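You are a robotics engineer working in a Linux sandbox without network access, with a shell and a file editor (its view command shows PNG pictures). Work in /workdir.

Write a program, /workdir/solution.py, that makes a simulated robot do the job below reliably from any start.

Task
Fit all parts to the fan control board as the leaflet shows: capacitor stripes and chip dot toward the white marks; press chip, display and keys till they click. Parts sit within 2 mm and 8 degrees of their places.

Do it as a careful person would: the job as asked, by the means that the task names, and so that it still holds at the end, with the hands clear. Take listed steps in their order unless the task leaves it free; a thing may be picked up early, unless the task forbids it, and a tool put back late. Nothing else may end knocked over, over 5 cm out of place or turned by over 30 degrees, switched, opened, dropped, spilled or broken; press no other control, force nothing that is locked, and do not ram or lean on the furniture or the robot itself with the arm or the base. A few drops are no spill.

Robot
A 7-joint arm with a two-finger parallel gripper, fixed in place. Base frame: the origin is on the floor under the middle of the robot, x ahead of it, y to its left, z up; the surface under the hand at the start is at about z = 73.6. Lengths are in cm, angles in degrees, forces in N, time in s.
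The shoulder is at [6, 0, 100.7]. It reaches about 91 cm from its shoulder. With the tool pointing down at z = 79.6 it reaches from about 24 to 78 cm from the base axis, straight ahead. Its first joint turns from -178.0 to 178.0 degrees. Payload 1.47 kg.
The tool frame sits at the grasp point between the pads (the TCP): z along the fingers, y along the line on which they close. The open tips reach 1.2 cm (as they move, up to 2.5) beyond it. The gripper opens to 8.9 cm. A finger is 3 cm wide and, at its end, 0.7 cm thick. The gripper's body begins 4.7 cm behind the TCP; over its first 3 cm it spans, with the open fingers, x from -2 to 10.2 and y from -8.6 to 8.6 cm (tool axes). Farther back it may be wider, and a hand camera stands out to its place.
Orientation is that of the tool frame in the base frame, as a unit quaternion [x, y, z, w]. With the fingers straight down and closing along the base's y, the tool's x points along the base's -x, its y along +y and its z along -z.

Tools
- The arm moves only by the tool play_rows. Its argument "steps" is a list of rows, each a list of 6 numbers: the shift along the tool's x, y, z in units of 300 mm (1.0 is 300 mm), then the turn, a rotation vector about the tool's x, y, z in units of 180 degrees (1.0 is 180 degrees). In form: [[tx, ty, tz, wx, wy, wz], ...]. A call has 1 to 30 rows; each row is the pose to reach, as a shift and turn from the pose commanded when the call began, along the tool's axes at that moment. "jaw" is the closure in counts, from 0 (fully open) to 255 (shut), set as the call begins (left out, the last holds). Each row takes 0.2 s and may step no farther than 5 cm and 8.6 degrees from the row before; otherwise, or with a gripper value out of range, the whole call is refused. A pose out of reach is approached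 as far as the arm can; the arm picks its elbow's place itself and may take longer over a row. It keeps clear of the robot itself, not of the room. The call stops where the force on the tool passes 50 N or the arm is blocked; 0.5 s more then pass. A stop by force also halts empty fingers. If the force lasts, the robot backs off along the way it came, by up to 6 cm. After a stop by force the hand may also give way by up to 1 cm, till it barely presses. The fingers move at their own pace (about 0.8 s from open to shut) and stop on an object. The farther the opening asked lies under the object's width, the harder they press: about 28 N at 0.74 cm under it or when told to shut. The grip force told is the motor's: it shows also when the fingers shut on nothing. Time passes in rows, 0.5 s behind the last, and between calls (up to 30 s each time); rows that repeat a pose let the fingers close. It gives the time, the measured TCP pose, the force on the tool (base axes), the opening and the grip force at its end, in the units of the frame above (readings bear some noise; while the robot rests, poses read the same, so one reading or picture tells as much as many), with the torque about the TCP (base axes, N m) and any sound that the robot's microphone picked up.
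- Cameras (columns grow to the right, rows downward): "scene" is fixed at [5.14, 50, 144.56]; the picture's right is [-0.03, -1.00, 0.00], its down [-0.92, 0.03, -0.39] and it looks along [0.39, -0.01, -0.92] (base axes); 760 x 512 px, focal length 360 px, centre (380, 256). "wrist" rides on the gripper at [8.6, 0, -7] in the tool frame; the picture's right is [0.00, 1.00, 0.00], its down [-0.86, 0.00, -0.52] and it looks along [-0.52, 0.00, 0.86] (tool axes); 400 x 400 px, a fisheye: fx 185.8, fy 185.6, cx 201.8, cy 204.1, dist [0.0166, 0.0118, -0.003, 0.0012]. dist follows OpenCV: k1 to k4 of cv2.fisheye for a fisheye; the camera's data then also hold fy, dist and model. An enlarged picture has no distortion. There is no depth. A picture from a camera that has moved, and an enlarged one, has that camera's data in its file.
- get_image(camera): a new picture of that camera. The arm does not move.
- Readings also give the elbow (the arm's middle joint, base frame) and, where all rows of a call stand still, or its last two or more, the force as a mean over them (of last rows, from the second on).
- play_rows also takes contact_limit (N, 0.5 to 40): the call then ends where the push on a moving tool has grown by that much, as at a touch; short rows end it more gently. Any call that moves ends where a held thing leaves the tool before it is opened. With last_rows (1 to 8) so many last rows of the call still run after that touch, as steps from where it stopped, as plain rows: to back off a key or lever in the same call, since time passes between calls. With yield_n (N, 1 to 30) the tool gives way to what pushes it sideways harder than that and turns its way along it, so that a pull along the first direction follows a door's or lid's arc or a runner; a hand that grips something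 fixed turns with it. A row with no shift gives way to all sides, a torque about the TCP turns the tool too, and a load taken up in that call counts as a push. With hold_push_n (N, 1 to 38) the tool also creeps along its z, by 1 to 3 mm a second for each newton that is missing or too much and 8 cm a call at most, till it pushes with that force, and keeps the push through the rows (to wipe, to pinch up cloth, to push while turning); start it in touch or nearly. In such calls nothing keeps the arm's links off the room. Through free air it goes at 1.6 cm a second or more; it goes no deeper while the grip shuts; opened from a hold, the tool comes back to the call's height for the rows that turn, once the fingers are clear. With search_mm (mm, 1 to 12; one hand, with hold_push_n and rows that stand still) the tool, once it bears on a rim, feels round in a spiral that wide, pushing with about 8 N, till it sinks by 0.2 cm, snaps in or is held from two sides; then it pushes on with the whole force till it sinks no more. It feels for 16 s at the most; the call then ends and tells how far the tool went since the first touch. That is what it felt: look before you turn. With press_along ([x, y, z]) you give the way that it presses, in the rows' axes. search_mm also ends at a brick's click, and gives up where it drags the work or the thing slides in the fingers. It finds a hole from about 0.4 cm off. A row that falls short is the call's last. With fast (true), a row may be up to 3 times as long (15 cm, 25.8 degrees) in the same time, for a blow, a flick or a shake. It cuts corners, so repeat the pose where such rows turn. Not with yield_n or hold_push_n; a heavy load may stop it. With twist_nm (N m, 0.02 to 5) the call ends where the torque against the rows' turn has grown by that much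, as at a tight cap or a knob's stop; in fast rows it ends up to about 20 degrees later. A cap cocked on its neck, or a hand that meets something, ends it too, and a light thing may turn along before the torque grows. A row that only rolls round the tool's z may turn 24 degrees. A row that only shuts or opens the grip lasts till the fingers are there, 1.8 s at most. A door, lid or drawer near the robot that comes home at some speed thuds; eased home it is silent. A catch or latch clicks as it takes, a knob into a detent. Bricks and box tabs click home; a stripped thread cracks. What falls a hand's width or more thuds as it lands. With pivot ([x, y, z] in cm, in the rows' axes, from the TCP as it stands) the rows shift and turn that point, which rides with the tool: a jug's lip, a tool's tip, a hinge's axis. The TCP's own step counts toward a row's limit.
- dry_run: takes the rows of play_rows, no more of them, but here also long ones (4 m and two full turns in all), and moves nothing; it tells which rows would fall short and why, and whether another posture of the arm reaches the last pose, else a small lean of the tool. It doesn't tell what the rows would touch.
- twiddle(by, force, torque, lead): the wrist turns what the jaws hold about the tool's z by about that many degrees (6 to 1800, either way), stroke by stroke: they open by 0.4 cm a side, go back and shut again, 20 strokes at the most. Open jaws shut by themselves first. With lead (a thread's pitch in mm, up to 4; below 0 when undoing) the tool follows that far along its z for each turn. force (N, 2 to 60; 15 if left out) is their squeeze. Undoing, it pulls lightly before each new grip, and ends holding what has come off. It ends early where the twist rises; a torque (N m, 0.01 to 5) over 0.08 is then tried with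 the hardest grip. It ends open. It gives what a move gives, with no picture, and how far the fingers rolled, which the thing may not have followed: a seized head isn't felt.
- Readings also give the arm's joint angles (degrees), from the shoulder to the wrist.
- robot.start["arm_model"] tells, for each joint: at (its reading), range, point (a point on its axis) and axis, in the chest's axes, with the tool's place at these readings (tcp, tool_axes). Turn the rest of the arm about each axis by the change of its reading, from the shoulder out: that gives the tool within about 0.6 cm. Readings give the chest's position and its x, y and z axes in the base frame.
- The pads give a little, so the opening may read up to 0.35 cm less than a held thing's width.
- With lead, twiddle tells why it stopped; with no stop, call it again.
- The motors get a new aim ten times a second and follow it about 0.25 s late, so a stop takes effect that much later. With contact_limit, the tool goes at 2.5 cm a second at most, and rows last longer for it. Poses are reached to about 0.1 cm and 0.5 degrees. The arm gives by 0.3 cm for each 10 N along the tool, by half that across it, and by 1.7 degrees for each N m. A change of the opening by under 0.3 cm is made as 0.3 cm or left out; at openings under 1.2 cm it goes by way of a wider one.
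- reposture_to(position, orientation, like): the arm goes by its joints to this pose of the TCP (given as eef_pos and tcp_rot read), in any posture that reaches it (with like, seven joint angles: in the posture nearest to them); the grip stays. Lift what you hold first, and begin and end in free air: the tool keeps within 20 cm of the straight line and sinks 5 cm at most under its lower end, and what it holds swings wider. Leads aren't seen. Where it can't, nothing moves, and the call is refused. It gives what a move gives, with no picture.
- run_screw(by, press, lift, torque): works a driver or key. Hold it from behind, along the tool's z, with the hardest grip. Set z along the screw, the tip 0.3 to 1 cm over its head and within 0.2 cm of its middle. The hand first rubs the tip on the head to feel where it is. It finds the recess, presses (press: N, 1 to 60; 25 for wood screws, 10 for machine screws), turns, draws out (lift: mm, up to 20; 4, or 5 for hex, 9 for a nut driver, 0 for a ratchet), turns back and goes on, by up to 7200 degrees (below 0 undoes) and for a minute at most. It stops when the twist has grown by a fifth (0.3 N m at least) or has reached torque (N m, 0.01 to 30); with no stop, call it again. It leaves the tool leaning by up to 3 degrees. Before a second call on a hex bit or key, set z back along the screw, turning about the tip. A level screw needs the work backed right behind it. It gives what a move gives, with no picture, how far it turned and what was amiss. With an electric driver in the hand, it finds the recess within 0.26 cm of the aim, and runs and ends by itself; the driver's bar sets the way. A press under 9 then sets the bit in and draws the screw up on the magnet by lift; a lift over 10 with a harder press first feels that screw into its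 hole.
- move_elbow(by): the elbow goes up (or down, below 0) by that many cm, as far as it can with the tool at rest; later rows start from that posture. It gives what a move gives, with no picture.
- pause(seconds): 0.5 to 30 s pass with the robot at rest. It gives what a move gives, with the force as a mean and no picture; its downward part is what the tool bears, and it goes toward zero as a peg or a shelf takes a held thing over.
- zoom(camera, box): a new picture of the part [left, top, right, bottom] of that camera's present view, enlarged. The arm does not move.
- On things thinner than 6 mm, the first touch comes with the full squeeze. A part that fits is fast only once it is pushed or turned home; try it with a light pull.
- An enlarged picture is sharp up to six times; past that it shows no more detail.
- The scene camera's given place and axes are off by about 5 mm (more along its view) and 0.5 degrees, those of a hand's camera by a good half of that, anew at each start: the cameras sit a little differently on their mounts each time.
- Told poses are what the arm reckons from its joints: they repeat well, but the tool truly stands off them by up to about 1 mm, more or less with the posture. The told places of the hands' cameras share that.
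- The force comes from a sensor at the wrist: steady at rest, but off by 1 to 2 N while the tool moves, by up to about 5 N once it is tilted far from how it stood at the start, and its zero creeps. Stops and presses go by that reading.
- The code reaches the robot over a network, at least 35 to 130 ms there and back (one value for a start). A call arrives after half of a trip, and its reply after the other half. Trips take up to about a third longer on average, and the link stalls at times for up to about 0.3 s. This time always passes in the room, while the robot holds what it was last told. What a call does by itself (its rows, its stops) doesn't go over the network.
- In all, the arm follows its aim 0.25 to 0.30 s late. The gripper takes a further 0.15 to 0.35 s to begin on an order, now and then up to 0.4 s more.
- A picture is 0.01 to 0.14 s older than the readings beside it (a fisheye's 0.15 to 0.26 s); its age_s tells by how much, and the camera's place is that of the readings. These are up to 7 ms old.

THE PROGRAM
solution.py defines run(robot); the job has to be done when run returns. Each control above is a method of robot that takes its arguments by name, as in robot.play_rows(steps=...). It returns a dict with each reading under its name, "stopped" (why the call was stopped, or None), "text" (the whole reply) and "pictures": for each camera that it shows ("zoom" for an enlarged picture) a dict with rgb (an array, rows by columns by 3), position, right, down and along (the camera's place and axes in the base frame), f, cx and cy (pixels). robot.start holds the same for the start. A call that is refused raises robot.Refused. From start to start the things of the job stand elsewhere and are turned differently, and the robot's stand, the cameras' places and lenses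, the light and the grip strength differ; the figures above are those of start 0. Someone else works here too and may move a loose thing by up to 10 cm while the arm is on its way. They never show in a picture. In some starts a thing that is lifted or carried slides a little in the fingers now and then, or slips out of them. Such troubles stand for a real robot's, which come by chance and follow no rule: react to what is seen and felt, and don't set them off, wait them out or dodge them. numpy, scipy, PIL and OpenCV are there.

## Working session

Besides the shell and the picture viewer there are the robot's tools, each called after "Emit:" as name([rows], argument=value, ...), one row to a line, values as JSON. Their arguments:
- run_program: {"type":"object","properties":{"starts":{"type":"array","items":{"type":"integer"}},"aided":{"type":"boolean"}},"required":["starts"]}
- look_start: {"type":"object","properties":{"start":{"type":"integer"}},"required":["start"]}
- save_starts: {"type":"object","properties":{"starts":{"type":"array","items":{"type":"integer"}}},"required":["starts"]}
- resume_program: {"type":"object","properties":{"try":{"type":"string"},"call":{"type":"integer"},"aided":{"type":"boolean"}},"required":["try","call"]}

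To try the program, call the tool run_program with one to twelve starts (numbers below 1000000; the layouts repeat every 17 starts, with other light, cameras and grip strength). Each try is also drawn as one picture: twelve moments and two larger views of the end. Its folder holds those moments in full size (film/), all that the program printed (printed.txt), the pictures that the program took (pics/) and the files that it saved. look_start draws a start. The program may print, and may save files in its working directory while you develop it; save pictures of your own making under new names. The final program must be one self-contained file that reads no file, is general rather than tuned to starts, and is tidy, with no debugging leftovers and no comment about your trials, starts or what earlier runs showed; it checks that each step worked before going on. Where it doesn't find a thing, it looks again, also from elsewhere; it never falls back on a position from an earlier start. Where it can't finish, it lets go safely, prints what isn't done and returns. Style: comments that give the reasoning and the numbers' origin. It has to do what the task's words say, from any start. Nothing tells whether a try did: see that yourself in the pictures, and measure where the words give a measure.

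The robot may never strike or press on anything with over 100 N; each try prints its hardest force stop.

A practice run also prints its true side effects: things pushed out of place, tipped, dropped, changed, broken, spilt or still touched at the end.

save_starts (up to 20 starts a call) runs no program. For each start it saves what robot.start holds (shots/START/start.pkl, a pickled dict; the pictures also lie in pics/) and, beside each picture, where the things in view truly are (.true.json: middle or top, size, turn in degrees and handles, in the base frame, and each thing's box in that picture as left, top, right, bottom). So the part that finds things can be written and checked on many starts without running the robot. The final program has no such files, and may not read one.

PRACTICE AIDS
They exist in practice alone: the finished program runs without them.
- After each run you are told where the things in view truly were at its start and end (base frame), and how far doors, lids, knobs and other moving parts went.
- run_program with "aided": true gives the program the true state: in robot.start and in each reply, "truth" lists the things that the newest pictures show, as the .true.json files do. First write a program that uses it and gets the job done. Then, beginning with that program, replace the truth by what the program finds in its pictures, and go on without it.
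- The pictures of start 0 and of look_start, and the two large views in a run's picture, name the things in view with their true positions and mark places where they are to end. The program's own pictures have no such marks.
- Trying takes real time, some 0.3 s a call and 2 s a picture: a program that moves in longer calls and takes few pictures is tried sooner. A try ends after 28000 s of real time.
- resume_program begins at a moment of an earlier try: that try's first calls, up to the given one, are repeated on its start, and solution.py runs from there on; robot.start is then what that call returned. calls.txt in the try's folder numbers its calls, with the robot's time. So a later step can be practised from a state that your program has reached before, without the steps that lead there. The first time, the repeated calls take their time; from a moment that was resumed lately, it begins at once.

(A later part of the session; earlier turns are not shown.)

```bash
cd /workdir && cat src/70_world.py src/80_lookout.py
```

```text
# ---------------------------------------------------------------------------
# What is known of the table
# ---------------------------------------------------------------------------

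class Thing:
    """A loose part. score: how well the pictures bore it out."""

    def __init__(self, score, shape, X):
        self.score, self.shape, self.pose = score, shape, X

    @property
    def roll_known(self):
        """Only their pins tell how the buzzer and the choke are turned."""
        return self.shape not in (BUZZER, CHOKE) or self.pose[2, 2] < 0.95

    @property
    def centre(self):
        return apply(self.pose, self.shape.middle)


class Patch:
    """Ground on which something may lie.

    cells: points over it. strength: its contrast. axis: where the part's top likely points.
    """

    def __init__(self, cells, strength=0.0, axis=UP):
        self.cells, self.strength, self.axis = cells, strength, axis
        self.centre = cells.mean(0) + 0.8 * UP
        self.radius = norm((cells - self.centre)[:, :2], axis=1).max() + 0.2

    def apart_from(self, things):
        """What the things leave unexplained, if a part could lie there: no patch or one."""
        bodies = Bodies([(thing.pose, thing.shape.hull) for thing in things])
        cells = self.cells[bodies.distance(self.cells + 0.55 * UP) > 0.6]
        return [Patch(cells, self.strength, self.axis)] if len(cells) * CELL ** 2 > 0.6 else []


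class World:
    def __init__(self, pads, board, leaflet, table):
        self.pads, self.board, self.leaflet, self.table = pads, board, leaflet, table
        self.bench = bench_frame(pads)
        self.clutter = []  # drums on the table over whatever else lies there
        self.patches = []  # not yet looked at closely, likeliest first
        self.things = []
        self.fitted = {}   # for a seat's place: its part's shape and pose in the board's frame

    def set_height(self, height):
        for X, above in (*((X, 0) for X in (self.table, self.bench, *self.pads)),
                         (self.board, BOARD_HEIGHT), (self.leaflet, LEAFLET_STANCE[2, 3])):
            X[2, 3] = height + above

    def grounds(self):
        """What parts may lie on."""
        return [(self.table, TABLE.hull), (self.board, BOARD.hull), *((X, PAD.hull) for X in self.pads)]

    def furniture(self, clutter=True):
        return self.grounds() + [STAND, (self.leaflet, LEAFLET.hull),
                                 (self.leaflet @ inv(LEAFLET_STANCE), LEAFLET_STAND),
                                 (self.table, WALLS + self.clutter * clutter)]

    def seated(self, but=None, berth=0.0):
        return [(self.board @ X, [solid._replace(half=solid.half + berth) for solid in shape.hull])
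                for shape, X in self.fitted.values() if X is not but]

    def loose(self):
        return [(thing.pose, thing.shape.hull) for thing in self.things]

    def bodies(self, but=None, berth=0.0):
        """All that is in the way. but: a seat whose part is left out. berth: added to fitted parts."""
        return Bodies(self.furniture() + self.seated(but, berth) + self.loose())

    def obstacles(self):
        """The bodies, and the tallest part on each patch."""
        unknown = [(pose(p.centre), [drum(2 * min(p.radius, 2), -0.8, 2.2)]) for p in self.patches]
        return Bodies(self.furniture() + self.seated() + self.loose() + unknown)

    def foam_under(self, thing):
        """The pad that a part's pins may be sunk in, if any."""
        X = thing.pose
        pad = min(self.pads, key=lambda pad: norm((pad - X)[:3, 3]))
        sunk = thing.shape.pins and X[2, 2] > 0.8 and abs((X - pad)[2, 3] - FOAM_HEIGHT) < 0.65
        return pad if sunk else None

    def on_board(self, thing):
        return thing.centre[2] > self.board[2, 3]

    def open_seats(self):
        return [(shape, place) for shape, place in SEATS if place not in self.fitted]

    def needed(self):
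        return Counter(shape for shape, _ in self.open_seats())

    def best(self, shape):
        """The likeliest loose parts of a shape, as many as are needed."""
        things = [thing for thing in self.things if thing.shape is shape]
        return sorted(things, key=lambda thing: -thing.score)[:self.needed()[shape]]

    def trusted(self):
        return [thing for shape in self.needed() for thing in self.best(shape) if thing.score > SURE]

    def missing(self):
        """The parts that are neither fitted nor found for sure."""
        return list((self.needed() - Counter(thing.shape for thing in self.trusted())).elements())

    def patch_around(self, point, radius, **traits):
        cells = point + grid(spaced(radius, CELL), spaced(radius, CELL), [0])
        cells = cells[norm(cells - point, axis=1) < radius]
        return Patch(np.c_[cells[:, :2], self.floor(cells)], **traits)

    def floor(self, points):
        """Heights of the ground under the points."""
        points = np.reshape(points, (-1, 3))
        heights = np.full(len(points), self.table[2, 3])
        for X, solids in self.grounds()[1:]:
            top = solids[0]
            over = (np.abs(apply(inv(X), points)[:, :2]) < top.half[:2]).all(1)
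            heights[over] = X[2, 3] + top.centre[2] + top.half[2]
        return heights


# ---------------------------------------------------------------------------
# Looking around
# ---------------------------------------------------------------------------

TABLE_HEIGHT = 73.6  # as the robot's description gives it; good to about 1 cm
BARE_SPOT = (1.3, 3.6, 0)  # the transformer's place, the last on the board to be filled
HALVES = (-6, 0, 0), (6, 0, 0)  # of the board


class Lookout:
    """Moves the camera about and keeps the world up to date."""

    def __init__(self, arm, eyes):
        self.arm, self.eyes = arm, eyes
        self.world = None
        self.lost_at = None  # where a part that has gone missing was last
        self.unseen = 0      # how many parts a search of the table has failed to find

    def expect_at(self, point, also=(), axis=UP):
        """A part that is no longer known is first looked for here."""
        self.lost_at = point
        self.world.patches = [self.world.patch_around(point, 2.8, axis=axis), *also]

    def go(self, tool):
        self.arm.travel(tool, self.world.obstacles() if self.world else Bodies([STAND]))

    def visit(self, tool):
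        """Goes to a viewpoint, if there is one and a way to it; tells whether it got there."""
        try:
            if tool is not None:
                self.go(tool)
            return tool is not None
        except NoWay:
            return False

    def station(self, eye, point, **choices):
        return self.visit(self.eyes.vantage(eye, point, self.world.bodies(), **choices))

    def wide_views(self, azimuths):
        """From 34 cm over the table and close to the robot, the hand is clear of everything."""
        here = azimuth_of(self.arm.tool[:3, 3])
        return [self.eyes.zoom([50, 0, 350, 300])
                for azimuth in sorted(azimuths, reverse=bool(here > np.mean(azimuths)))
                if any(self.visit(pose([*(SHOULDER + reach * ring(azimuth))[:2], TABLE_HEIGHT + 34],
                                       leaning(azimuth, 33))) for reach in (38, 43))]

    def look_around(self, search):
        """Runs a search on wide views; if it fails, on more of them."""
        views = self.wide_views([-15, 30, 75])
        try:
            return search(views)
        except Trouble:
            return search(views + self.wide_views([-45, 10, 50, 100]))

    def discover(self):
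        self.world = World(*self.look_around(lambda views: find_furniture(views, TABLE_HEIGHT)))
        self.world.set_height(self.world.board[2, 3] - BOARD_HEIGHT)

    def rediscover(self):
        """Finds again what someone may have moved. What isn't seen now is taken to have stayed."""
        world = self.world

        def search(views):
            world.pads = [find_pad(views, X) for X in world.pads]
            world.leaflet = find_leaflet(views, world.bench)

        with suppress(Trouble):
            self.look_around(search)
        world.set_height(world.table[2, 3])
        self.locate_board()

    def board_views(self):
        return [self.eyes.look(apply(self.world.board, half), 6.0) for half in HALVES]

    def sight_holes(self, views):
        """Aligns the board to the holes that the views of its halves show; gives these sightings."""
        world = self.world
        found = [find_holes(view, apply(world.board, half), 8.0) for view, half in zip(views, HALVES)]
        yaws = np.add.outer([0] if world.fitted else [0, 180], np.arange(-3, 3.1, 0.5)).ravel()
        board, count = align_holes(world.board, np.vstack(found), 2.0, yaws)
        if count < 4:
            return []
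        world.board = settle_board(board, np.vstack(found))
        matches = [match_holes(board, holes, 0.24) for holes in found]
        return [(view, view.project(holes[near]), HOLES[which])
                for view, holes, (near, which) in zip(views, found, matches)]

    def locate_board(self):
        """Finds the board from above, also if it was moved; gives the sightings of its holes.

        Once these are nearly all filled, its edges have to do.
        """
        world = self.world
        for x in (0, 0, -6, 6):
            if self.station(apply(world.board, [x, 0, 22]), world.board[:3, 3]):
                views = self.board_views()
                sightings = self.sight_holes(views)
                if sightings:
                    return sightings
                board, support = trace_board(world.board, views, Bodies(world.seated()))
                if world.fitted and support > 0.69:  # it scores 0.8, and 0.6 if slid along an edge
                    world.board = board
                    return []
            if self.station(apply(world.board, [x, 0, 36]), world.board[:3, 3]):
                views = [self.eyes.look(world.board[:3, 3], 28)]
                board = find_board(views, raised(world.board, -BOARD_HEIGHT))
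                world.board = same_way(board, world.board)
                world.set_height(world.table[2, 3])
        raise Trouble("the board cannot be made out")

    def track_board(self, spot, held=(), reach=0.7):
        """Corrects the board's pose by the open holes that are in sight near a spot on it.

        Tells whether it still stands about where it stood.
        """
        world, arm = self.world, self.arm
        camera = arm.tool @ MOUNT
        holes = apply(world.board, HOLES)
        screens = Bodies([(world.board, BOARD.hull), *world.seated(), *held,
                          (arm.tool, sum(hand_solids(arm.width)[:2], []))])
        ways = holes - camera[:3, 3]
        holes = holes[~screens.hide(camera[:3, 3], holes + 0.25 * UP, 0.2)
                      & (angle_between(ways, camera[:3, 2]) < 48) & (angle_between(ways, -UP) < 62)]
        target = apply(world.board, [*spot[:2], 0])
        if len(holes) > 1:
            nearest = holes[norm(holes - target, axis=1).argmin()]
            holes = holes[norm(holes - nearest, axis=1) < 6]
            centre = (holes.min(0) + holes.max(0)) / 2
            half = norm(holes - centre, axis=1).max() + 1.2
            found = find_holes(self.eyes.look(centre, half), centre, half + 1)
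            board, count = align_holes(world.board, found, reach, (0, -1.5, 1.5, -3, 3))
            if count >= max(2, 0.3 * len(holes), 0.7 * len(found)):
                world.board = settle_board(board, found)
                return True
        return False

    def feel_height(self):
        """Sets all heights by touching the bare board with the shut fingers."""
        arm, spot = self.arm, apply(self.world.board, BARE_SPOT)
        self.go(pose(spot + UP * (tip_reach(0) + 3), leaning(azimuth_of(spot))))
        if not self.track_board(BARE_SPOT, reach=1.3):
            raise Trouble("the board is not where it was seen")
        arm.set_width(0)
        arm.shift(-1.8 * UP)
        touched, height = arm.touch(-2.7 * UP), arm.tip[2]
        arm.shift(5 * UP)
        arm.set_width(FULL_WIDTH)
        if not touched:
            raise Trouble("the fingers did not meet the board")
        self.world.set_height(height - BOARD_HEIGHT)

    def calibrate(self):
        """Finds the board exactly, the camera's mounting error and its colour cast."""
        world, sightings = self.world, []
        first = self.locate_board()
        world.board = resect_board(first, world.board)
        world.set_height(world.board[2, 3] - BOARD_HEIGHT)
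        self.feel_height()
        # Turning the hand parts the camera's offset from the board's; two heights give its tilt.
        for twist, x, height in ((-150, 3, 18), (-75, -4, 27), (0, 4, 18), (75, 4, 27), (150, -3, 18)):
            if self.station(apply(world.board, [x, 0, height]), world.board[:3, 3], twists=[twist]):
                sightings += self.sight_holes(self.board_views())
        if len(sightings) < 6:
            raise Trouble("too few views of the board's holes")
        error, world.board = adjust_camera(sightings, world.board)
        self.eyes.error = self.eyes.error @ error
        whites = []
        for view, _, _ in sightings:
            view.set_camera(view.camera @ error)
            marks = apply(world.board, WHITE_MARKS)
            whites.append(sample(view.rgb, view.project(marks)[None])[0][view.shows(marks)])
        whites = np.vstack(whites)
        # The darkest marks are those least likely to be burnt out.
        white = np.median(whites[whites.sum(1) <= np.percentile(whites.sum(1), 30)], 0)
        self.eyes.gains *= white.mean() / white

    def scan(self, y):
        """Views of the table at about 10 pixels per cm, from a row of stations over it."""
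        bench, views = self.world.bench, []
        for x in np.arange(-40, 41, 20) * (1 if apply(inv(bench), self.arm.tip)[0] < 0 else -1):
            for back in (0, 8, 16):
                if self.station(apply(bench, [x, y - back, 38]), apply(bench, [x, y + 22, 0])):
                    views += [self.eyes.zoom([u, v, u + 105, v + 105])
                              for u, v in product((52, 148, 244), (50, 146))]
                    break
        return views

    def survey(self, rows=(0,)):
        """Maps what lies about. Known parts that don't show in it are looked at again."""
        world = self.world
        ahead = azimuth_of(world.board[:3, 3])
        world.clutter = find_clutter(self.wide_views([ahead - 30, ahead + 5, ahead + 40]), world)
        views = [view for y in rows for view in self.scan(y)]
        slack = [1, 1, 0.01, 0.01, 0.01, 3]
        world.pads = [refine(PAD, X, views, slack, reach=0.4) for X in world.pads]
        world.leaflet = refine(LEAFLET, world.leaflet, views, slack, reach=0.6)
        world.set_height(world.table[2, 3])
        patches = find_patches(views, world, on_board=self.lost_at is not None)
        for thing in list(world.things):
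            if all(norm((patch.cells - thing.centre)[:, :2], axis=1).min() > 0.5 for patch in patches):
                world.things.remove(thing)
                patches.append(world.patch_around(thing.centre, 1.0, strength=1.5))
        centre, spread = (world.board[:3, 3], 50) if self.lost_at is None else (self.lost_at, 20)
        world.patches = sorted(
            (rest for patch in patches for rest in patch.apart_from(world.things)),
            key=lambda p: -p.strength / (1 + (norm((p.centre - centre)[:2]) / spread) ** 4))[:45]

    def close_views(self, patch, others=(), turned=0):
        """Views of a patch from above and from two sides, and of other patches on the way."""
        point, bodies = patch.centre, self.world.bodies()
        probes = point + ring(np.arange(0, 360, 60)) * 0.6 * patch.radius
        ways = [UP] + [UP * np.cos(np.radians(tilt)) + side * np.sin(np.radians(tilt))
                       for tilt in (20, 30, 42)
                       for side in ring(azimuth_of(point) + turned + np.arange(0, 360, 30))]
        hidden = [bodies.hide(point + 21 * way, probes, -0.1).mean() for way in ways]
        views, used = {p: [] for p in (patch, *others)}, []

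        def merit(k):
            apart = min([angle_between(ways[k], way) for way in used], default=0)
            spread = sum(angle_between(ways[k], way) for way in used)
            return apart + 0.3 * spread - 0.3 * angle_between(ways[k], UP) - 80 * hidden[k]

        for _ in range(3):
            for k, distance in product(sorted(range(len(ways)), key=merit, reverse=True), (21, 28)):
                tool = self.eyes.vantage(point + distance * ways[k], point, bodies)
                if self.visit(tool):
                    used.append(ways[k])
                    for p in views:
                        if self.eyes.frames(tool, p.centre):
                            views[p].append(self.eyes.look(p.centre, p.radius + 1.3))
                    break
        return views

    def inspect(self, patch, others, shapes, least):
        """Looks closely at a patch, and at others near it, and notes the parts found there.

        shapes: those to look for. least: the score that a part has to reach.
        """
        world = self.world
        for place, views in self.close_views(patch, others).items():
            if place is not patch and len(views) < 3:
                continue
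            world.patches = [p for p in world.patches if p is not place]
            floors = [(height, height > world.table[2, 3] + 1)
                      for height in np.unique(place.cells[:, 2].round(3))]
            rests = place.apart_from(world.things) if views else []
            while rests:
                rest = rests.pop()
                match = identify(views, rest.cells, floors, world.bodies(), shapes, rest.axis)
                doubtful = match.score < SURE or not match.way_is_clear
                if doubtful and match.score > 0.8 * least and len(views) < 4:
                    views += self.close_views(rest, turned=75)[rest]
                    match = identify(views, rest.cells, floors, world.bodies(), shapes, rest.axis)
                if match.score > least:
                    world.things.append(Thing(*match[:3]))
                    rests = rest.apart_from(world.things) if rest.strength else []

    def review(self):
        """Looks over the fitted parts. Those that don't stand right, even on a closer look,
        count as loose again."""
        world, views = self.world, []
        self.locate_board()
        for x in (-7, 7):
            if self.station(apply(world.board, [x, 0, 24]), apply(world.board, [x / 2, 0, 0])):
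                views += [self.eyes.look(apply(world.board, [spot, 0, 1]), 6.5)
                          for spot in (x, -x / 4)]
        for place, (shape, seat) in list(world.fitted.items()):
            X, others = world.board @ seat, world.bodies(but=seat)
            patch = world.patch_around(X[:3, 3], 1.0)
            if not (stands_right(shape, X, views, others)
                    or stands_right(shape, X, self.close_views(patch)[patch], others)):
                del world.fitted[place]
                self.expect_at(X[:3, 3], world.patches)

    def find(self, shape):
        """A loose part of a shape. All others are identified too, as they may be in the way."""
        world = self.world
        for rows, least in (((), LIKELY), ((0,), LIKELY), ((-15, 0, 18), 0.8 * LIKELY)):
            if rows:
                # What is missing may have been taken for something else.
                world.things = world.trusted()
                self.rediscover()
                self.survey(rows)
            while world.patches and world.missing():
                count = len(world.missing())
                likely = world.patches[:count + 2]
                patch = min(likely[:count], key=lambda p: norm(p.centre - self.arm.tip))
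                world.patches.remove(patch)
                self.inspect(patch, [p for p in likely if 0 < norm(p.centre - patch.centre) < 6],
                             list(Counter(world.missing()) if rows else world.needed()), least)
            things = world.best(shape)
            if things and (rows or len(world.missing()) <= self.unseen):
                world.patches, self.unseen = [], len(world.missing())
                # One on the board goes first, then a lying one, as it needs more room to go in.
                return min(things, key=lambda thing: (
                    not world.on_board(thing), thing.score < SURE, thing.pose[2, 2] > 0.9))
        raise Setback("it is nowhere in sight")
```

```bash
cd /workdir && cat dev/hook.py dev/x6.py dev/lg.sh dev/tr.sh dev/g1.py; cat build.py
```

```text
# ---- dev hook
import builtins, pickle, time, traceback, sys
np.set_printoptions(precision=2,suppress=True,linewidth=200)
_t0=time.time(); _S=dict(clock=0,n=0,calls=0,truth={},tag='')
def log(*a):
    with open('log.txt','a') as f: builtins.print(f"[{_S['calls']} {_S['clock']:.0f}s/{time.time()-_t0:.0f} v{_S['n']}]",*[round(float(x),2) if isinstance(x,(float,np.floating)) else x for x in a],file=f)
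def print(*a): log('PRINT',*a); builtins.print(*a)
class Spy:
    def __init__(s,r): s._r=r; s.start=r.start; s.Refused=r.Refused
    def __getattr__(s,k):
        f=getattr(s._r,k)
        def g(**kw):
            try: r=f(**kw)
            except s.Refused as e: log('REFUSED',k,e,np.array(kw.get('like',[])),np.array(kw.get('position',[]))); raise
            _S['calls']+=1; _S['moment']=np.array(r.get('moment',_S.get('moment')))
            _S['clock']=r.get('clock',_S['clock'])
            if r.get('truth'): _S['truth']=r['truth']
            if k=='reposture_to' and np.abs(np.array(r['joint angles'])-kw['like']).max()>12: log('POSTURE',np.array(kw['like']),r['joint angles'])
            if r.get('heard') or (r.get('stopped') and 'as much as was asked' not in r['stopped']): log('   ',k,'heard',r.get('heard'),'stopped',r.get('stopped'))
            return r
        return g
_zoom=Eyes.zoom
def _z(self,c):
    v=_zoom(self,c); p={k:x for k,x in v.lens.items() if k!='rgb'}; fr=sys._getframe(1)
    while fr.f_code.co_name in('z','look','<listcomp>','<genexpr>'): fr=fr.f_back
    p.update(png=cv2.imencode('.png',v.lens['rgb'])[1].tobytes(),T=self.arm.tool,width=self.arm.width,q=self.arm.joints,error=self.error,gains=self.gains.copy(),truth=_S['truth'],tag=_S['tag'])
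    pickle.dump(p,open(f"{_S['n']:03d}_{fr.f_code.co_name}.pkl",'wb')); v.n=_S['n']; _S['v']=v; _S['n']+=1; return v
Eyes.zoom=_z
def dump_world(w,name,**more):
    pickle.dump(dict(pads=w.pads,board=w.board,leaflet=w.leaflet,table=w.table,clutter=[tuple(s) for s in w.clutter],fitted=[(s.name,X) for s,X in w.fitted.values()],things=[(t.score,t.shape.name,t.pose,t.roll_known) for t in w.things],patches=[(p.cells,p.strength) for p in w.patches],**more),open(name+'.pk','wb'))
TN={'round buzzer':BUZZER,'terminal strip':TERMINAL,'blue relay':RELAY,'small purple capacitor':PURPLE,'tall brown capacitor':BROWN,'copper choke':CHOKE,'yellow filter capacitor':YELLOW,'grey motor capacitor':GREY,'finned board cooler':COOLER,'small transformer':TRANSFORMER,'long chip':CHIP,'two-digit display':DISPLAY,'cream key cap':WHITE_KEY,'red key cap':RED_KEY}
def truth(shape,X,F=None):
    """true centre less the centre at F (or X); tilt; yaw less F's"""
    F=X if F is None else F; m=UP*(shape.height+shape.foot)/2; T=[t for t in _S['truth'] if TN.get(t['name']) is shape]
    if not T: return 'T-'
    t=min(T,key=lambda t:norm(apply(X,m)-t['centre']))
    return f"T{t['centre']-apply(F,m)} tilt {t.get('tilt')}/{angle_between(F[:3,2],UP):.0f} yaw {wrap(t.get('yaw',0)-heading(F[:3,0])):.0f}"
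def trace(cls,name,pre=None,post=None):
    f=getattr(cls,name)
    def g(*a,**k):
        if pre: pre(*a,**k)
        r=f(*a,**k)
        if post: post(r,*a,**k)
        return r
    setattr(cls,name,g)
def _fit(s,shape,place,**k):
    if _S.get('place')!=place: log('=====',shape.name,place)
    _S['place']=place; dump_world(s.world,f"w{_S['calls']:04d}",error=s.eyes.error,gains=s.eyes.gains)
trace(Fitter,'advance',_fit)
_work=Fitter.work
def _w(s):
    left=_work(s); lost=[]
    while left and s.world and s.world.things and len(lost)<2:
        print('GIVEUP',left[0][0].name); lost.append(left[0]); SEATS.remove(left[0]); s.prepare=lambda:True; s.picks=[]; left=_work(s)
    return left+lost
Fitter.work=_w
trace(Handler,'draw_out',None,lambda r,s,p:log('  draw',s.arm.bearing))
_sr=stands_right
def stands_right(shape,X,views,o):
    r=_sr(shape,X,views,o)
    if _S['rate']<.3 or not r: log('  review',shape.name,r,_S['rate'])
    return r
def _plan(r,s):
    g,X=r[:2]; t=s.thing; tool=t.pose@g.tool; dump_world(s.world,f"p{_S['calls']:04d}",thing=(t.shape.name,t.pose))
    log(f"  plan r{norm((t.centre-SHOULDER)[:2]):.0f} t{angle_between(t.pose[:3,2],UP):.0f} ->",'seat' if X is None else f"t{angle_between(X[:3,2],UP):.0f} {X[:3,3]}",f"c{g.cost:.1f} w{g.width:.1f} lean{angle_between(tool[:3,2],-UP):.0f}/{angle_between(((pose() if X is None else X)@g.tool)[:3,2],-UP):.0f} tip{apply(g.tool,UP*tip_reach(g.width)).round(1)} y{g.tool[:3,1]}")
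trace(Planner,'plan',None,_plan); trace(Planner,'lever',None,lambda r,s:log('  lever',r[0].cost,r[1],'lean',angle_between((s.thing.pose@r[0].tool)[:3,2],-UP),(s.thing.pose@r[0].tool)[:3,1]@s.pad[:3,:3]*np.sign(r[1]))); trace(Planner,'haul',lambda s:log('  haul'))
def _c0(s,t): _S['X0']=t.pose
def _c1(r,s,t): log('  confirm',t.centre-apply(_S['X0'],t.shape.middle),'rate',_S['rate'],truth(t.shape,t.pose))
trace(Handler,'confirm',_c0,_c1)
_rate=rate
def rate(*a): _S['rate']=_rate(*a); return _S['rate']
def _l0(s,*a,**k): _S['G0']=s.grip.tool
def _l1(r,s,*a,**k):
    sh=s.shape; X0=s.arm.tool@inv(_S['G0']); X=s.load_pose; A=sliding_axes(s.arm.tool)
    pickle.dump(dict(shape=sh.name,X0=X0,X=X,view=_S['n']-1,a=a,k=k),open(f"h{_S['n']-1:03d}.pk",'wb'))
    log('  load',(apply(X,sh.middle)-apply(X0,sh.middle))@A,(rotvec(X@inv(X0))@A).round(),'w',s.arm.width,s.arm.grip_force,'sup',edge_support(sh,X,[_S['v']],None),truth(sh,X))
trace(Handler,'look_at_load',_l0,_l1)
def _t0_(s,*a,**k): _S['B0']=s.world.board.copy()
def _t1(r,s,spot=(0,0,0),*a,**k): log('  board',bool(r),apply(s.world.board,spot)-apply(_S['B0'],spot),rotvec(s.world.board@inv(_S['B0']))[2])
trace(Lookout,'track_board',_t0_,_t1); trace(Lookout,'locate_board',_t0_,_t1)
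def _sv(r,s,*a): log('survey',len(s.world.patches),'patches',len(s.world.things),'things'); dump_world(s.world,f"s{_S['calls']:04d}")
trace(Lookout,'survey',None,_sv)
_identify=identify
def identify(views,cells,floors,others,shapes,axis):
    m=_identify(views,cells,floors,others,shapes,axis)
    pickle.dump(dict(views=[v.n for v in views],cells=cells,floors=floors,axis=axis,others=others.__dict__,m=(m.score,m.shape and m.shape.name,m.pose,m.way_is_clear)),open(f"i{views[0].n:03d}_{len(views)}_{len(cells)}.pk",'wb'))
    log(' id',[v.n for v in views],cells.mean(0),m.score,*((m.shape.name,m.way_is_clear,truth(m.shape,m.pose)) if m.shape else ()))
    return m
_run=run
def run(robot):
    try: _run(Spy(robot))
    except Exception: log(traceback.format_exc()); builtins.print('CRASH')
    log('end')
_adj=adjust_camera
def adjust_camera(s,b):
    e,B=_adj(s,b)
    log('camera',e[:3,3],rotvec(e),'board',B[:3,3],heading(B[:3,0]),'holes',[len(x[1]) for x in s],'miss',np.array([np.median(norm(to_pixels(v.lens,apply(inv(v.camera@e)@B,h))-p,axis=1))/v.scale(B[:3,3]) for v,p,h in s if len(p)]))
    return e,B

def _tap(r,s,seat,h): _S['seat']=seat; _S['F']=s; log('   tap', s.offset(seat, s.load_pose), s.arm.force - s.arm.zero)
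trace(Fitter,'tap',None,_tap)
def _push(r,a,*k):
    s=_S.get('F'); log('   pushed',s.offset(_S['seat'],s.load_pose) if s and s.shape else a.tip-_S.get('top',0),a.force-a.zero,a.clicked)
trace(Arm,'push',None,_push)
trace(Arm,'touch',None,lambda r,a,*k:log('   touch',r,a.tip-_S.get('top',0)) if a.width<.3 else None)
def _cs(s,shape,seat): _S['top']=apply(s.world.board@seat,UP*shape.height); dump_world(s.world,f"e{_S['n']:03d}",shape=shape.name,seat=seat)
trace(Fitter,'check_seat',_cs,lambda r,s,shape,seat:log('   seat',_S['rate'],truth(shape,s.world.board@seat)))
import os
_N=int(os.getcwd().split('start')[-1]); _rng=np.random.default_rng(_N)
_tj=Arm.turn_joints
def _drop(arm,joints):
    if len(arm.load) and _S.get('drop'):
        _S['drop']=False; _tj(arm,arm.joints+_rng.uniform(.2,.8)*(joints-arm.joints)); F=_S['FF']
        if F.shape in (CHIP,DISPLAY) or _rng.random()<.4:
            for _ in range(60):
                ax=F.load_pose[:3,0] if F.shape in (CHIP,DISPLAY) else ring(_rng.uniform(0,360))
                T=pose(arm.tip+UP*_rng.uniform(0,3),turns(2,_rng.uniform(0,360))@rot(ax*_rng.choice([-1,1])*_rng.uniform(65,80))@arm.tool[:3,:3])
                if effort(T,arm.width,F.world.bodies())<2 and F.lookout.visit(T): break
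        w=arm.width; log('DROP',F.shape.name,arm.tip,apply(inv(F.world.board),arm.tip)); arm.set_width(w+.8); arm.set_width(w-SQUEEZE)
        raise Trouble('dropped')
    return _tj(arm,joints)
Arm.turn_joints=_drop
def _work2(self):
    self.prepare(); world=self.world; _S['FF']=self; left=[]
    mine=[SEATS[k] for k in sorted([0,1]+list(_rng.choice(np.arange(2,20),6,replace=False)))]
    for shape,place in mine:
        _S['drop']=True; moves=troubles=0; self.picks=[]
        while place not in world.fitted:
            moves+=1
            if moves>9 or troubles>6 or _S['clock']>4200: print('GIVEUP',shape.name); left.append((shape,place)); SEATS.remove((shape,place)); break
            try: self.advance(shape,place,elsewhere=troubles in (2,5)); troubles=0
            except FAULTS as t:
                (log if str(t)=='dropped' else print)(f"{shape.name}: {t}"); troubles+=getattr(t,'weight',1)
                if isinstance(t,ValueError): log(traceback.format_exc())
                self.recover()
    return left
Fitter.work=_work2
#!/bin/bash
# lg.sh RUN fromcall tocall [pattern] [width]
awk -v a=$2 -v b=$3 '{n=substr($1,2)+0} n>=a&&n<=b' /workdir/runs/$1/log.txt | grep -v -e POSTURE | grep -E "${4:-.}" | sed -E 's/ [0-9]+s\/[0-9]+ / /; s/; the commanded pose.*//; s/stopped in row [0-9]+: //; s/reposture_to it found no way there; nothing moved//; s/  +/ /g; s/\[ /[/g; s/ \]/]/g; s/(^|[^0-9])0\./\1./g; s/([0-9][0-9]\.[0-9])[0-9]/\1/g; s/ capacitor//' | cut -c2-${5:-130}
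#!/bin/bash
# tr.sh RUN pattern before after [max]
grep -v POSTURE /workdir/runs/$1/log.txt | grep -m${5:-1} -B$3 -A$4 -E "$2" | sed -E 's/ [0-9]+s\/[0-9]+ / /; s/; the commanded pose.*//; s/stopped in row [0-9]+: //; s/reposture_to it found no way there; nothing moved//; s/  +/ /g; s/\[ /[/g; s/ \]/]/g; s/(^|[^0-9])0\./\1./g; s/([0-9][0-9]\.[0-9])[0-9]/\1/g; s/ capacitor//; s/id \[([0-9]+)[^]]*\]/id \1/' | cut -c2-125
"""the 'no grip suits' cases of a run"""
from common import *
import re
def cases_(run):
    for d in sorted(glob.glob(f'../runs/{run}_start*')):
        L=open(d+'/log.txt').read().split('\n'); seen=set()
        for k,l in enumerate(L):
            m=re.search('no grip suits the (.*)',l)
            if m and m[1] not in seen:
                seen.add(m[1]); call=int(l[1:].split()[0]); vn_=int(re.search(r'v(\d+)',l)[1])
                w=lw([f for f in sorted(glob.glob(d+'/w[0-9]*.pk')) if int(f[-7:-3])>=call][0])
                I=[I for I in map(load,sorted((f for f in glob.glob(d+'/i*.pk') if int(os.path.basename(f)[1:].split('_')[0])<vn_),key=lambda f:[int(x) for x in os.path.basename(f)[1:-3].split('_')])) if I['m'][1]==m[1] and I['m'][0]>.3][-1]
                yield d,w,Thing(I['m'][0],BY[m[1]],I['m'][2]),I
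if __name__=='__main__':
    ims=[]
    for d,w,t,I in cases_(sys.argv[1]):
        print(d[-3:],t.shape.name,round(t.score,2),'t',angle_between(t.pose[:3,2],UP).round(),'board',apply(inv(w.board),t.centre).round(1),'pad',min((apply(inv(p),t.centre).round(1) for p in w.pads),key=norm),'leaf',apply(inv(w.leaflet@inv(LEAFLET_STANCE)),t.centre).round(1),'r',norm((t.centre-SHOULDER)[:2]).round())
        for n in I['views'][:2]:
            v=vn(d,n); im=cv2.resize(draw(v,t.shape,t.pose),(260,260)); cv2.putText(im,d[-3:],(3,16),0,.5,(0,0,255),2); ims.append(im)
    from replay import sheet; sheet(ims,6)
#!/usr/bin/env python3
"""build.py [dev files...]: concatenates src into solution.py, then any dev files."""
import glob,sys
text=''.join(open(f).read() for f in sorted(glob.glob('/workdir/src/*.py')))
for f in sys.argv[1:]: text+='\n\n'+open('/workdir/dev/'+f+'.py').read()
open('/workdir/solution.py','w').write(text)
compile(text,'solution.py','exec'); print(len(text.splitlines()),'lines')
```

```bash
cd /workdir && for s in 113 115; do echo "#### $s"; dev/tr.sh 040_start$s "DROP display" 6 32 | grep -v "tap " ; done
```

```text
#### 113
523 v232] id 229 [40.3 88.1 74.1] .06 brown False T[11.2 -48.4 -.51] tilt 90/168 yaw 111
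532 v235] id 232 [17.2 99.4 74.1] .0
532 v235] plan r67 t0 -> seat c1.0 w1.9 lean0/0 tip[-. . -.] y[. 1. .]
536 v236] confirm [-.02 -.01 .01] rate .78 T-
544 v237] load [-.01 -.02 -.01] [-. . .] w 1.89 28.0 sup .82 T-
546 v237] REFUSED [80.7 52.8 -.02 119.8 20.4 -68.7 -92.5] [24.9 60.4 82.4]
548 v237] DROP display [26.1 62.5 81.8] [-18.8 .1 4.53]
550 v237] display: dropped
561 v240] id 237 [26.3 62.4 75.] .27 display False T-
574 v245] board True [-.02 -.02 -.] .01
623 v278] survey 12 patches 18 things
633 v281] id 278 [42.3 45.8 77.3] .15 display False T-
645 v287] id 281 [28.8 56.9 74.1] .0
645 v287] id 282 [25.7 57.2 74.1] .52 display False T-
654 v290] id 282 [25.7 57.2 74.1] .52 display False T-
664 v293] id 290 [33.4 62.6 74.1] .0
675 v296] id 293 [54.3 41.6 74.1] .29 brown True T[-.09 . .02] tilt 90/90 yaw -180
684 v299] id 296 [45.9 33.0 74.1] .0
695 v302] id 299 [20.6 92.0 74.1] .0
705 v305] id 302 [40.6 88.0 74.1] .06 brown False T[11.6 -48.1 -.85] tilt 90/180 yaw 120
717 v308] id 305 [48.2 36.4 74.1] .13 brown False T[9.22 .45 1.69] tilt 0/90 yaw 180
727 v311] id 308 [17.2 96.6 74.1] .0
738 v314] id 311 [77.7 48.2 74.1] .0
747 v317] id 314 [75.4 -1.35 74.1] .0
747 v317] haul
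747 v317] plan r61 t90 -> t90 [30.3 36.2 75.0] c4.1 w2.6 lean10/10 tip[-.1 -.2 .2] y[.77 . -.64]
753 v318] confirm [-.01 -.03 .] rate .55 T-
761 v319] load [-.21 .12 .09] [-. -. -.] w 2.48 21.7 sup .71 T-
764 v320] load [-. -.05 -.] [-. . .] w 2.48 22.2 sup .72 T-
777 v323] id 320 [30.2 35.8 74.1] .53 display False T-
787 v326] id 320 [30.2 35.8 74.1] .55 display False T-
787 v326] plan r43 t90 -> seat c3.3 w2.5 lean65/25 tip[. .6 .2] y[1. -. .]
791 v327] confirm [.03 -.02 .01] rate .61 T-
799 v328] load [.02 -.04 -.01] [-. -. -.] w 2.48 26.9 sup .77 T-
800 v328] REFUSED [62.5 -20. . 120. . 80. 17.2] [23.3 33.3 107.0]
805 v329] load [-. .06 -.01] [. -. -.] w 2.48 26.9 sup .79 T-
806 v330] board True [.06 .03 -.] .03
809 v331] load [-. -.05 -.01] [-. -. .] w 2.48 26.8 sup .83 T-
#### 115
260 v121] id 116 [38.4 42.6 73.4] .59 buzzer True T[.01 .02 .05] tilt 31/31 yaw -6
269 v124] id 121 [59.9 34.3 73.4] .76 yellow True T[-. .08 .06] tilt 90/90 yaw 0
278 v127] id 124 [55.3 42.9 73.4] .52 transformer True T[-. .11 .11] tilt 0/0 yaw 0
278 v127] plan r47 t0 -> seat c1.1 w1.9 lean0/0 tip[-. . .1] y[. 1. .]
282 v128] confirm [.03 -.02 .01] rate .67 T-
290 v129] load [-.02 .02 -.02] [-. . .] w 1.88 22.1 sup .79 T-
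292 v129] DROP display [44.4 17.7 81.9] [-14.3 -6.28 5.24]
294 v129] display: dropped
304 v132] id 129 [44.4 17.7 73.5] .34 display False T-
313 v135] id 129 [44.4 17.7 73.5] .28 chip True T[-2.23 7.5 -.33] tilt 0/90 yaw 73
326 v140] board True [-. .01 .] -.01
375 v173] survey 19 patches 19 things
384 v176] id 173 [36.4 12.2 73.4] .55 display False T-
394 v179] id 173 [36.4 12.2 73.4] .61 display False T-
394 v179] plan r33 t180 -> t90 [29.9 46.2 74.7] c2.7 w1.9 lean30/60 tip[-.2 . .] y[-. -1. -.]
398 v180] confirm [.03 .01 .01] rate .72 T-
406 v181] load [-.16 .04 .42] [-1. 20. -.] w 1.91 21.9 sup .83 T-
409 v182] load [-.04 .05 -.16] [-. . -.] w 1.91 21.9 sup .9 T-
423 v185] id 182 [29.6 46.4 73.4] .54 display False T-
432 v188] id 182 [29.6 46.4 73.4] .54 display False T-
432 v188] plan r52 t90 -> seat c2.5 w1.9 lean65/25 tip[-.6 . .2] y[. 1. .]
437 v189] confirm [-.06 -.03 .] rate .56 T-
445 v190] load [-.06 .06 .03] [-. -. -.] w 1.91 21.5 sup .73 T-
445 v190] REFUSED [28.6 14.4 .1 119.0 -19.7 65.4 -36.2] [46.4 14.7 84.8]
449 v191] load [-. -.05 -.] [. -. -.] w 1.91 22.1 sup .63 T-
450 v192] board True [-.02 .02 .] .08
453 v193] load [-. .01 -.] [-. -. .] w 1.91 22.0 sup .7 T-
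```

```bash
cd /workdir && cat src/22_parts.py | sed -n 1,100p; cat src/45_identify.py
```

```text
# ---------------------------------------------------------------------------
# The kit. Sizes and places were measured in calibrated close-up pictures.
# ---------------------------------------------------------------------------

SLIMMER = 0.05  # a drum looks this much thinner than the fingers find it
# Points on a part and their shades. A contrast under faint may be mere shading or a highlight.
# A correlation under par counts against the mark.
Print = namedtuple("Print", "points shades faint par", defaults=[0.1, 0.25])


def pair(spacing):
    return [(-spacing / 2, 0), (spacing / 2, 0)]


def lettering(z, *rows):
    """Light print on a top, in cells of 0.04 x 0.084 cm."""
    xs, ys = spaced(0.02 * len(rows[0]), 0.04), 0.03 - spaced(0.042 * len(rows), 0.084)
    shades = np.array([[" .+#".index(cell) for cell in row] for row in rows])
    return Print(grid(xs, ys, [z]), shades.T.ravel())


def capacitor(name, diameter, height, spacing, colour):
    """A can with a silver top, a dark cross on that, and a light stripe."""
    radius, stripe = (diameter - SLIMMER) / 2, 35
    out = ring(spaced(180, 4))
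    sleeve = np.vstack([out * radius * r + UP * height * h
                        for r, h in ((1, 0.3), (1, 0.8), (0.8, 1), (0.9, 1))])
    top = np.vstack([out * radius * r + UP * height for r in (0.35, 0.5)])
    cross = -np.exp(-((np.abs(top[:, 0]) - np.abs(top[:, 1])) / 0.05) ** 2)
    return Shape(name, [drum(2 * radius, 0, height, colour)], pair(spacing),
                 discs=[(0, 0.73 * radius)], stripe=stripe, period=360, hull=[drum(diameter, 0, height)],
                 prints=[Print(sleeve, np.abs(heading(sleeve.T)) < stripe, 0.35), Print(top, cross)])


def chip():
    ends = np.vstack([ring(spaced(180, 20)) * 0.15 + [x, 0, 0.5] for x in (-1.45, 1.45)])
    body = box(3.7, 1.42, 0, 0.5, "black")
    return Shape("chip", [body], discs=[(-1.45, 0.24)], prints=[Print(ends, ends[:, 0] < 0, par=0.5)],
                 period=360, hull=[body, box(3.4, 1.4, -0.4, 0)])


def display():
    frame = [[-1.2, -0.9, 0.8], [1.2, -0.9, 0.8], [1.2, 0.9, 0.8], [-1.2, 0.9, 0.8]]
    digits = [([s * x, -0.6, 0.8], [s * x, 0.6, 0.8]) for s in (-1, 1) for x in (0.8, 0.93)]
    body = box(2.5, 1.9, 0, 0.8, "white")
    return Shape("display", [body, box(2.4, 1.8, 0.76, 0.815, "glass")], period=360,
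                 lines=[*zip(frame, np.roll(frame, 1, 0)), *digits],
                 reversible=False, hull=[body, box(2.2, 1.6, -0.4, 0)])


def key(name, diameter, colour):
    """A cap that is plain but for the dark bore in its underside."""
    underside = np.vstack([ring(spaced(180, 20)) * radius for radius in (0.15, 0.47)])
    return Shape(name, [drum(diameter, 0, 1.1, colour)], period=0,
                 prints=[Print(underside, norm(underside, axis=1) > 0.3)])


CHIP, DISPLAY = chip(), display()
WHITE_KEY, RED_KEY = key("white key", 1.23, "white"), key("red key", 1.49, "red")
TERMINAL = Shape(
    "terminal strip",
    [box(2.4, 1.2, 0, 1.05, "green")]
    + [box(0.11, 1.2, 1.05, 1.5, "green", x=0.762 * k) for k in (-1.5, -0.5, 0.5, 1.5)]
    + [drum(0.55, 1.05, 1.32, "metal", x=0.762 * k) for k in (-1, 0, 1)],
    [(0.762 * k, 0) for k in (-1, 0, 1)], reversible=False, hull=[box(2.4, 1.2, 0, 1.5)])
BUZZER = Shape("buzzer", [drum(1.7 - SLIMMER, 0, 1.2, "black")], pair(0.76), discs=[(0, 0.15)],
               hull=[drum(1.7, 0, 1.2)])
RELAY = Shape(
    "relay", [box(1.9, 1.55, 0, 1.55, "blue")], [(-0.65, 0), (0.65, 0.5), (0.65, -0.5)],
    period=360, prints=[lettering(1.55, "   ... ....   .. ..    ..  ...     ..   ",
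                                        "  .+#+.#++#. .#+.++  .+#+ +#.#+    ##.  ",
                                        "   .#+ ..#+   +#+#.    #+.#+ ++   +#++  ",
                                        "   .#+ +#+    .##+     #+.#+ #+   ##+#. ",
                                        "   .+.+##+.    +#.     ++ +#+#.  .+. +. ")])
PURPLE = capacitor("purple capacitor", 1.25, 2.0, 0.52, "purple")
BROWN = capacitor("brown capacitor", 1.6, 2.6, 0.75, "brown")
CHOKE = Shape(
    "choke",
    [drum(1.46, 0, 0.3, "iron"), drum(1.4, 0.3, 1.6, "copper"), drum(1.46, 1.6, 1.9, "iron")],
    pair(0.75), hull=[drum(1.5, 0, 1.9)])
YELLOW = Shape("yellow capacitor", [box(2.6, 1.1, 0, 1.9, "yellow")], pair(2.25))
GREY = Shape("grey capacitor", [box(3.2, 1.4, 0, 2.4, "grey")], pair(2.75))
COOLER = Shape(
    "cooler",
    [box(2.3, 0.23, 0, 2.5, "metal")]
    + [box(0.11, 1.6, 0, 2.5, "metal", x=0.365 * k) for k in range(-3, 4)],
    pair(1.8), hull=[box(2.3, 1.6, 0, 2.5)])
TRANSFORMER = Shape(
    "transformer",
    [box(3.0, 2.6, 0, 0.45, "black"), box(3.2, 1.2, 0.45, 2.8, "iron"),
     box(2.0, 2.55, 0.45, 2.3, "yellow")],
    [(-1.0, -0.9), (1.0, -0.9), (-0.5, 0.9), (0.5, 0.9)], period=360, reversible=False,
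    prints=[lettering(2.8, "    .++.  .++.  .++.   .+  +.        .+. .+++.   .+. .+.   ",
                           "   .+ .#..+ .#..#  #.  .#..#.   .   .+#+.+#.+#+  .#+ +#.   ",
                           "     .+.   .+. +#  #+   #++#    .     #+   .++    .#.++    ",
                           "    ++.   ++.  +#  #+   +##+          #+  .#+      ###.    ",
                           "   .##++ .##++  +##+    .##.   .+.    ++ .##++.    +#+     ")])
CLICKING = (DISPLAY, CHIP, WHITE_KEY, RED_KEY)


# ---------------------------------------------------------------------------
# Telling which part lies somewhere, and how
# ---------------------------------------------------------------------------

# Each colour's tones (brightness against the picture's median) and their spreads.
COLOURS = {
    "black": ((-1.0, 0.02, 0.02), (0.35, 0.06, 0.10)),
    "iron": ((-0.7, 0.05, -0.03), (0.40, 0.10, 0.13)),
    "grey": ((-0.4, -0.01, 0.07), (0.33, 0.05, 0.07)),
    "glass": ((-0.4, 0.03, 0.05), (0.60, 0.06, 0.07)),
    "metal": ((-0.35, 0.01, -0.01), (0.50, 0.06, 0.08)),
    "silver": ((0.15, 0.0, 0.04), (0.30, 0.06, 0.08)),
    "white": ((0.1, 0.05, -0.03), (0.35, 0.08, 0.07)),
    "red": ((-0.7, 1.02, -0.04), (0.38, 0.27, 0.45)),
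    "copper": ((-1.25, 0.76, -0.6), (0.45, 0.22, 0.40)),
    "brown": ((-1.08, 0.30, -0.14), (0.35, 0.12, 0.19)),
    "yellow": ((-0.35, 0.16, -0.9), (0.40, 0.11, 0.30)),
    "green": ((-0.75, -0.55, -0.38), (0.40, 0.20, 0.16)),
    "blue": ((-0.42, -0.42, 0.55), (0.40, 0.26, 0.16)),
    "purple": ((-0.8, 0.40, 0.52), (0.35, 0.16, 0.20)),
}
SURE, LIKELY = 0.48, 0.36  # parts score over 0.5; knots, print and folds of cloth under 0.35
SEATED = 0.22  # among its neighbours on the board a part scores over 0.3, an empty seat 0.1
Match = namedtuple("Match", "score shape pose way_is_clear", defaults=[False])


def likeness(found, colours):
    """From 1 where tones are those of the named colours, to 0."""
    mean, spread = np.array([COLOURS[name] for name in colours]).transpose(1, 0, 2)
    misses = (np.maximum(found, [-9, -9, -1.15]) - mean) / spread  # a deep yellow has no blue at all
    return 1 / (1 + ((misses ** 2).sum(-1) / 5) ** 3)


def colour_support(shape, X, views, others):
    found = [np.zeros(1)]
    for view in views:
        points, colours = shape.skin(X, view.eye)
        seen = view.shows(points, others)
        if seen.any():
            found.append(likeness(view.tones_at(points[seen]), colours[seen]))
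    return np.concatenate(found).mean()


def print_support(shape, X, views, others):
    """How well the shades on the part agree with its marks: summed correlations."""
    score = 0.0
    for view, (points, shades, faint, par) in product(views, shape.prints):
        seen = (view.shows(apply(X, points), others)
                & ~shape.bodies.hide(apply(inv(X), view.eye), points, -0.02))
        if seen.sum() > 10:
            found = view.tones_at(apply(X, points[seen]))[:, 0]
            expected = shades[seen] - shades[seen].mean()
            agreement = np.mean(found * expected) / np.hypot(found.std(), faint)
            score += (agreement - par * expected.std()) / shades.std()
    return score


def pin_support(shape, X, views, others):
    """Above zero if the pins show where they should, below if they are missing there."""
    score = 0.0
    for view, pin in product(views, shape.pins):
        points = pin.centre + np.outer(np.linspace(-0.2, 0.15, 6), UP)
        hidden = shape.bodies.hide(apply(inv(X), view.eye), points, 0.06)
        points = apply(X, points)
        aside = np.cross(X[:3, 2], unit(points[0] - view.eye))  # short for a pin seen end on
        left, on, right = sample(view.streaks, view.project(
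            points + np.outer([-0.15, 0, 0.15], unit(aside))[:, None]))
        seen = view.shows(points, others) & ~hidden
        score += np.mean((on - np.minimum(left, right) - 0.2) * seen) * norm(aside)
    return score


def aligned(shape, X, views, others):
    """The views, each shifted to fit the part: the arm's told poses are off by up to 0.1 cm."""
    views = [copy(view) for view in views]
    for view in views:
        sight = rot(swing(UP, X[:3, 3] - view.eye + 1e-3))
        Y = refine(shape, X, [view], [0.1, 0.1, 0.001, 0.01, 0.01, 0.01], sight, others, 0.07)
        view.set_camera(pose((X - Y)[:3, 3]) @ view.camera)
    return views


def way_round(shape, X, views, others, hard_floor, axis):
    """The likeliest of the poses that have the same outline, and whether it clearly leads.

    axis: the way in which the part's top is expected to point.
    """
    def merit(Y):
        return pin_support(shape, Y, views, others) + print_support(shape, Y, views, others)

    if shape.round and shape.pins and 0.3 < X[2, 2] < 0.95:
        # Tipped, it stands on its rim and both pins.
        return X @ spin(heading(X[2]) + 90), True
    flips = [X, X @ pose(2 * shape.middle, turns(0, 180))][:1 + shape.reversible]
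    flips = [Y for Y in flips if apply(Y, UP * shape.foot)[2] > hard_floor - 0.25] or flips
    rolls = range(0, shape.period or 1, 6 if shape.round else 180)
    poses = [Y @ spin(roll) for Y in flips for roll in rolls]
    merits = np.array([merit(Y) + 0.35 * Y[:3, 2] @ axis for Y in poses])
    X = poses[merits.argmax()]
    lead = merits.max() - merits[[shape.misfit(X, Y) > 15 for Y in poses]].max(initial=-9)
    if shape.round and shape.pins:
        X = max((X @ spin(roll) for roll in np.arange(-4.5, 5, 1.5)), key=merit)
    return X, lead > 0.25 or X[2, 2] > 0.95  # upright, it shows no more from elsewhere


def stances(shape, sunk):
    """One rest for each way of lying that looks different; also with its pins sunk, if asked."""
    found = {}
    for X, _ in [(pose(), 90)] * bool(sunk) + shape.rests:
        key = np.round([X[2, 2], X[2, 3] / 2, abs(X[2, 0]) * (not shape.round)], 1)
        found.setdefault(tuple(key), X)
    return list(found.values())


class Search:
    """Slides a part's edges over views of a patch, at every yaw."""

    SCALE = 12  # pixels per cm

    def __init__(self, views, cells):
        """cells: points on the ground; the part's middle lies over one of them, or nearly."""
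        self.centre = cells.mean(0) + 0.8 * UP
        slack = 0.8 if len(cells) * CELL ** 2 > 3 else 1.4  # a small patch may be just one end of it
        reach = min(np.abs(cells - self.centre)[:, :2].max() + slack, 5.0)
        self.steps = round(reach * self.SCALE)
        steps = np.arange(-self.steps, self.steps + 1) / self.SCALE
        self.shifts = grid(-steps, steps, [0])[:, [1, 0, 2]]
        self.allowed = norm((self.centre + self.shifts[:, None] - cells)[..., :2], axis=2).min(1) < slack
        self.tones = np.array([view.tones_at(self.centre + self.shifts[self.allowed])
                               for view in views])
        self.flats = [view.from_above(self.centre, reach + 3.5, self.SCALE) for view in views]
        self.windows = []
        for flat in self.flats:
            n = len(flat.valid)
            pixels = grid(range(n), range(n))[:, ::-1].reshape(n, n, 2)
            slopes = np.array([flat.slope_across(pixels, np.tile(normal[:2], (n, 1)))
                               for normal in ring(np.arange(8) * 22.5)], np.float32) ** 2
            maps = [blur(m * flat.valid, 0.7) for m in slopes / (slopes + (4 * flat.grain) ** 2)]
            self.windows.append(np.lib.stride_tricks.sliding_window_view(
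                np.array(maps), [len(steps)] * 2, (1, 2)))

    def may_be(self, shape):
        """Whether 0.15 square cm of the patch have the colour of the part's bulk."""
        colour = max(shape.solids, key=lambda solid: solid.half.prod()).colour
        return (likeness(self.tones, [colour]) > 0.6).sum(1).mean() > 0.15 * self.SCALE ** 2

    def slide(self, shape, X):
        total = count = 0
        for flat, windows in zip(self.flats, self.windows):
            points, tangents = shape.edges(X, flat.eye)
            points, tangents = (a[::len(a) // 100 + 1] for a in (points, tangents))
            pixels = flat.project(points)
            ways = heading((flat.project(points + 0.01 * tangents) - pixels).T)
            u, v = np.clip(np.round(pixels).astype(int) - self.steps, 0, windows.shape[1] - 1).T
            total = total + windows[np.round(ways / 22.5 + 4).astype(int) % 8, v, u].sum(0)
            count += len(points)
        scores = total.ravel() * self.allowed / count
        return Match(scores.max(), shape, pose(self.shifts[scores.argmax()]) @ X)

    def matches(self, shape, floor, sunk):
        """The best rough pose for each of the part's stances."""
        for stance in stances(shape, sunk):
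            span = 360 if abs(stance[2, 2]) < 0.99 else 1 if shape.round else 180
            tried = []
            for yaw in range(0, span, 9):
                X = spin(yaw) @ stance
                X[:3, 3] += [*(self.centre - apply(X, shape.middle))[:2], floor]
                tried.append(self.slide(shape, X))
            yield max(tried, key=lambda match: match.score)


def fit_lying(shape, X, views, others):
    """A part's exact pose; it may lean on something or hang in the foam, if that fits better."""
    # The two edges of a flange, 0.3 cm apart, are easily taken for each other, and fins fit
    # anywhere along their length.
    starts = [X @ pose(UP * z) for z in ((0, -0.3, 0.3) if shape in (CHOKE, COOLER) else (0,))]
    X = max((refine(shape, Y, views, [0.3, 0.3, 0.1, 0.01, 0.01, 8], others=others) for Y in starts),
            key=lambda Y: edge_support(shape, Y, views, others))
    free = refine(shape, X, views, [0.3, 0.3, 0.3, 10, 10, 8], others=others, reach=0.15)
    better = edge_support(shape, free, views, others) > 1.1 * edge_support(shape, X, views, others)
    X = free if better and angle_between(free[2, :3], X[2, :3]) > 3 else X
    if shape.round and angle_between(X[:3, 2], UP) < 9:  # its rounded rim makes it seem to lean
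        return pose(apply(X, shape.middle), turns(2, heading(X[:3, 0]))) @ pose(-shape.middle)
    return X


def rate(shape, X, views, others):
    return edge_support(shape, X, views, others) * colour_support(shape, X, views, others) ** 0.5


def stands_right(shape, X, views, others):
    """Whether the views show a part straight in its seat, and its marks not on the wrong side."""
    Y = refine(shape, X, views, [0.15, 0.15, 0.15, 6, 6, 3], others=others, reach=0.15)
    if shape.pins and angle_between(Y[:3, 2], UP) > 5:  # what has clicked home cannot lean
        return False
    views = aligned(shape, X, views, others)
    lead = print_support(shape, X, views, others) - print_support(shape, X @ spin(180), views, others)
    return rate(shape, X, views, others) > SEATED and lead > -0.5


def buried(shape, X, others):
    """The share of a part that would lie inside other things, whose dark rims pass for parts."""
    core = shape.middle + grid(*[(-0.6, 0, 0.6)] * 3) * [*shape.half[:2], shape.height / 2]
    return np.mean(others.distance(apply(X, core) + 0.08 * UP) < 0)


def identify(views, cells, floors, others, shapes, axis):
    """The part that a patch most likely is. floors: heights, each with whether it takes pins."""
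    search = Search(views, cells)
    rough = [(match, floor - 9 * sunk) for shape in filter(search.may_be, shapes)
             for floor, sunk in floors for match in search.matches(shape, floor, sunk)
             if buried(shape, match.pose, others) < 0.3]
    # The best outline is kept whatever its colours: a stripe may yet be on the wrong side.
    rough.sort(key=lambda entry: -entry[0].score)
    rough[1:] = sorted(rough[1:], key=lambda entry: (
        -entry[0].score * colour_support(*entry[0][1:3], views, others) ** 0.5))
    found = [Match(0.0, None, None)]
    for match, hard_floor in rough[:6]:
        shape, X = match.shape, fit_lying(match.shape, match.pose, views, others)
        X, sure = way_round(shape, X, aligned(shape, X, views, others), others, hard_floor, axis)
        X = fit_lying(shape, X, views, others)
        shown = np.mean([view.shows(shape.edges(X, view.eye)[0], others).mean() for view in views])
        if shown > 0.35 and buried(shape, X, others) < 0.05:
            score = rate(shape, X, aligned(shape, X, views, others), others)
            found.append(Match(score * (0.9 if X[:3, 2] @ axis < -0.9 else 1), shape, X, sure))
    return max(found, key=lambda match: match.score)
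```

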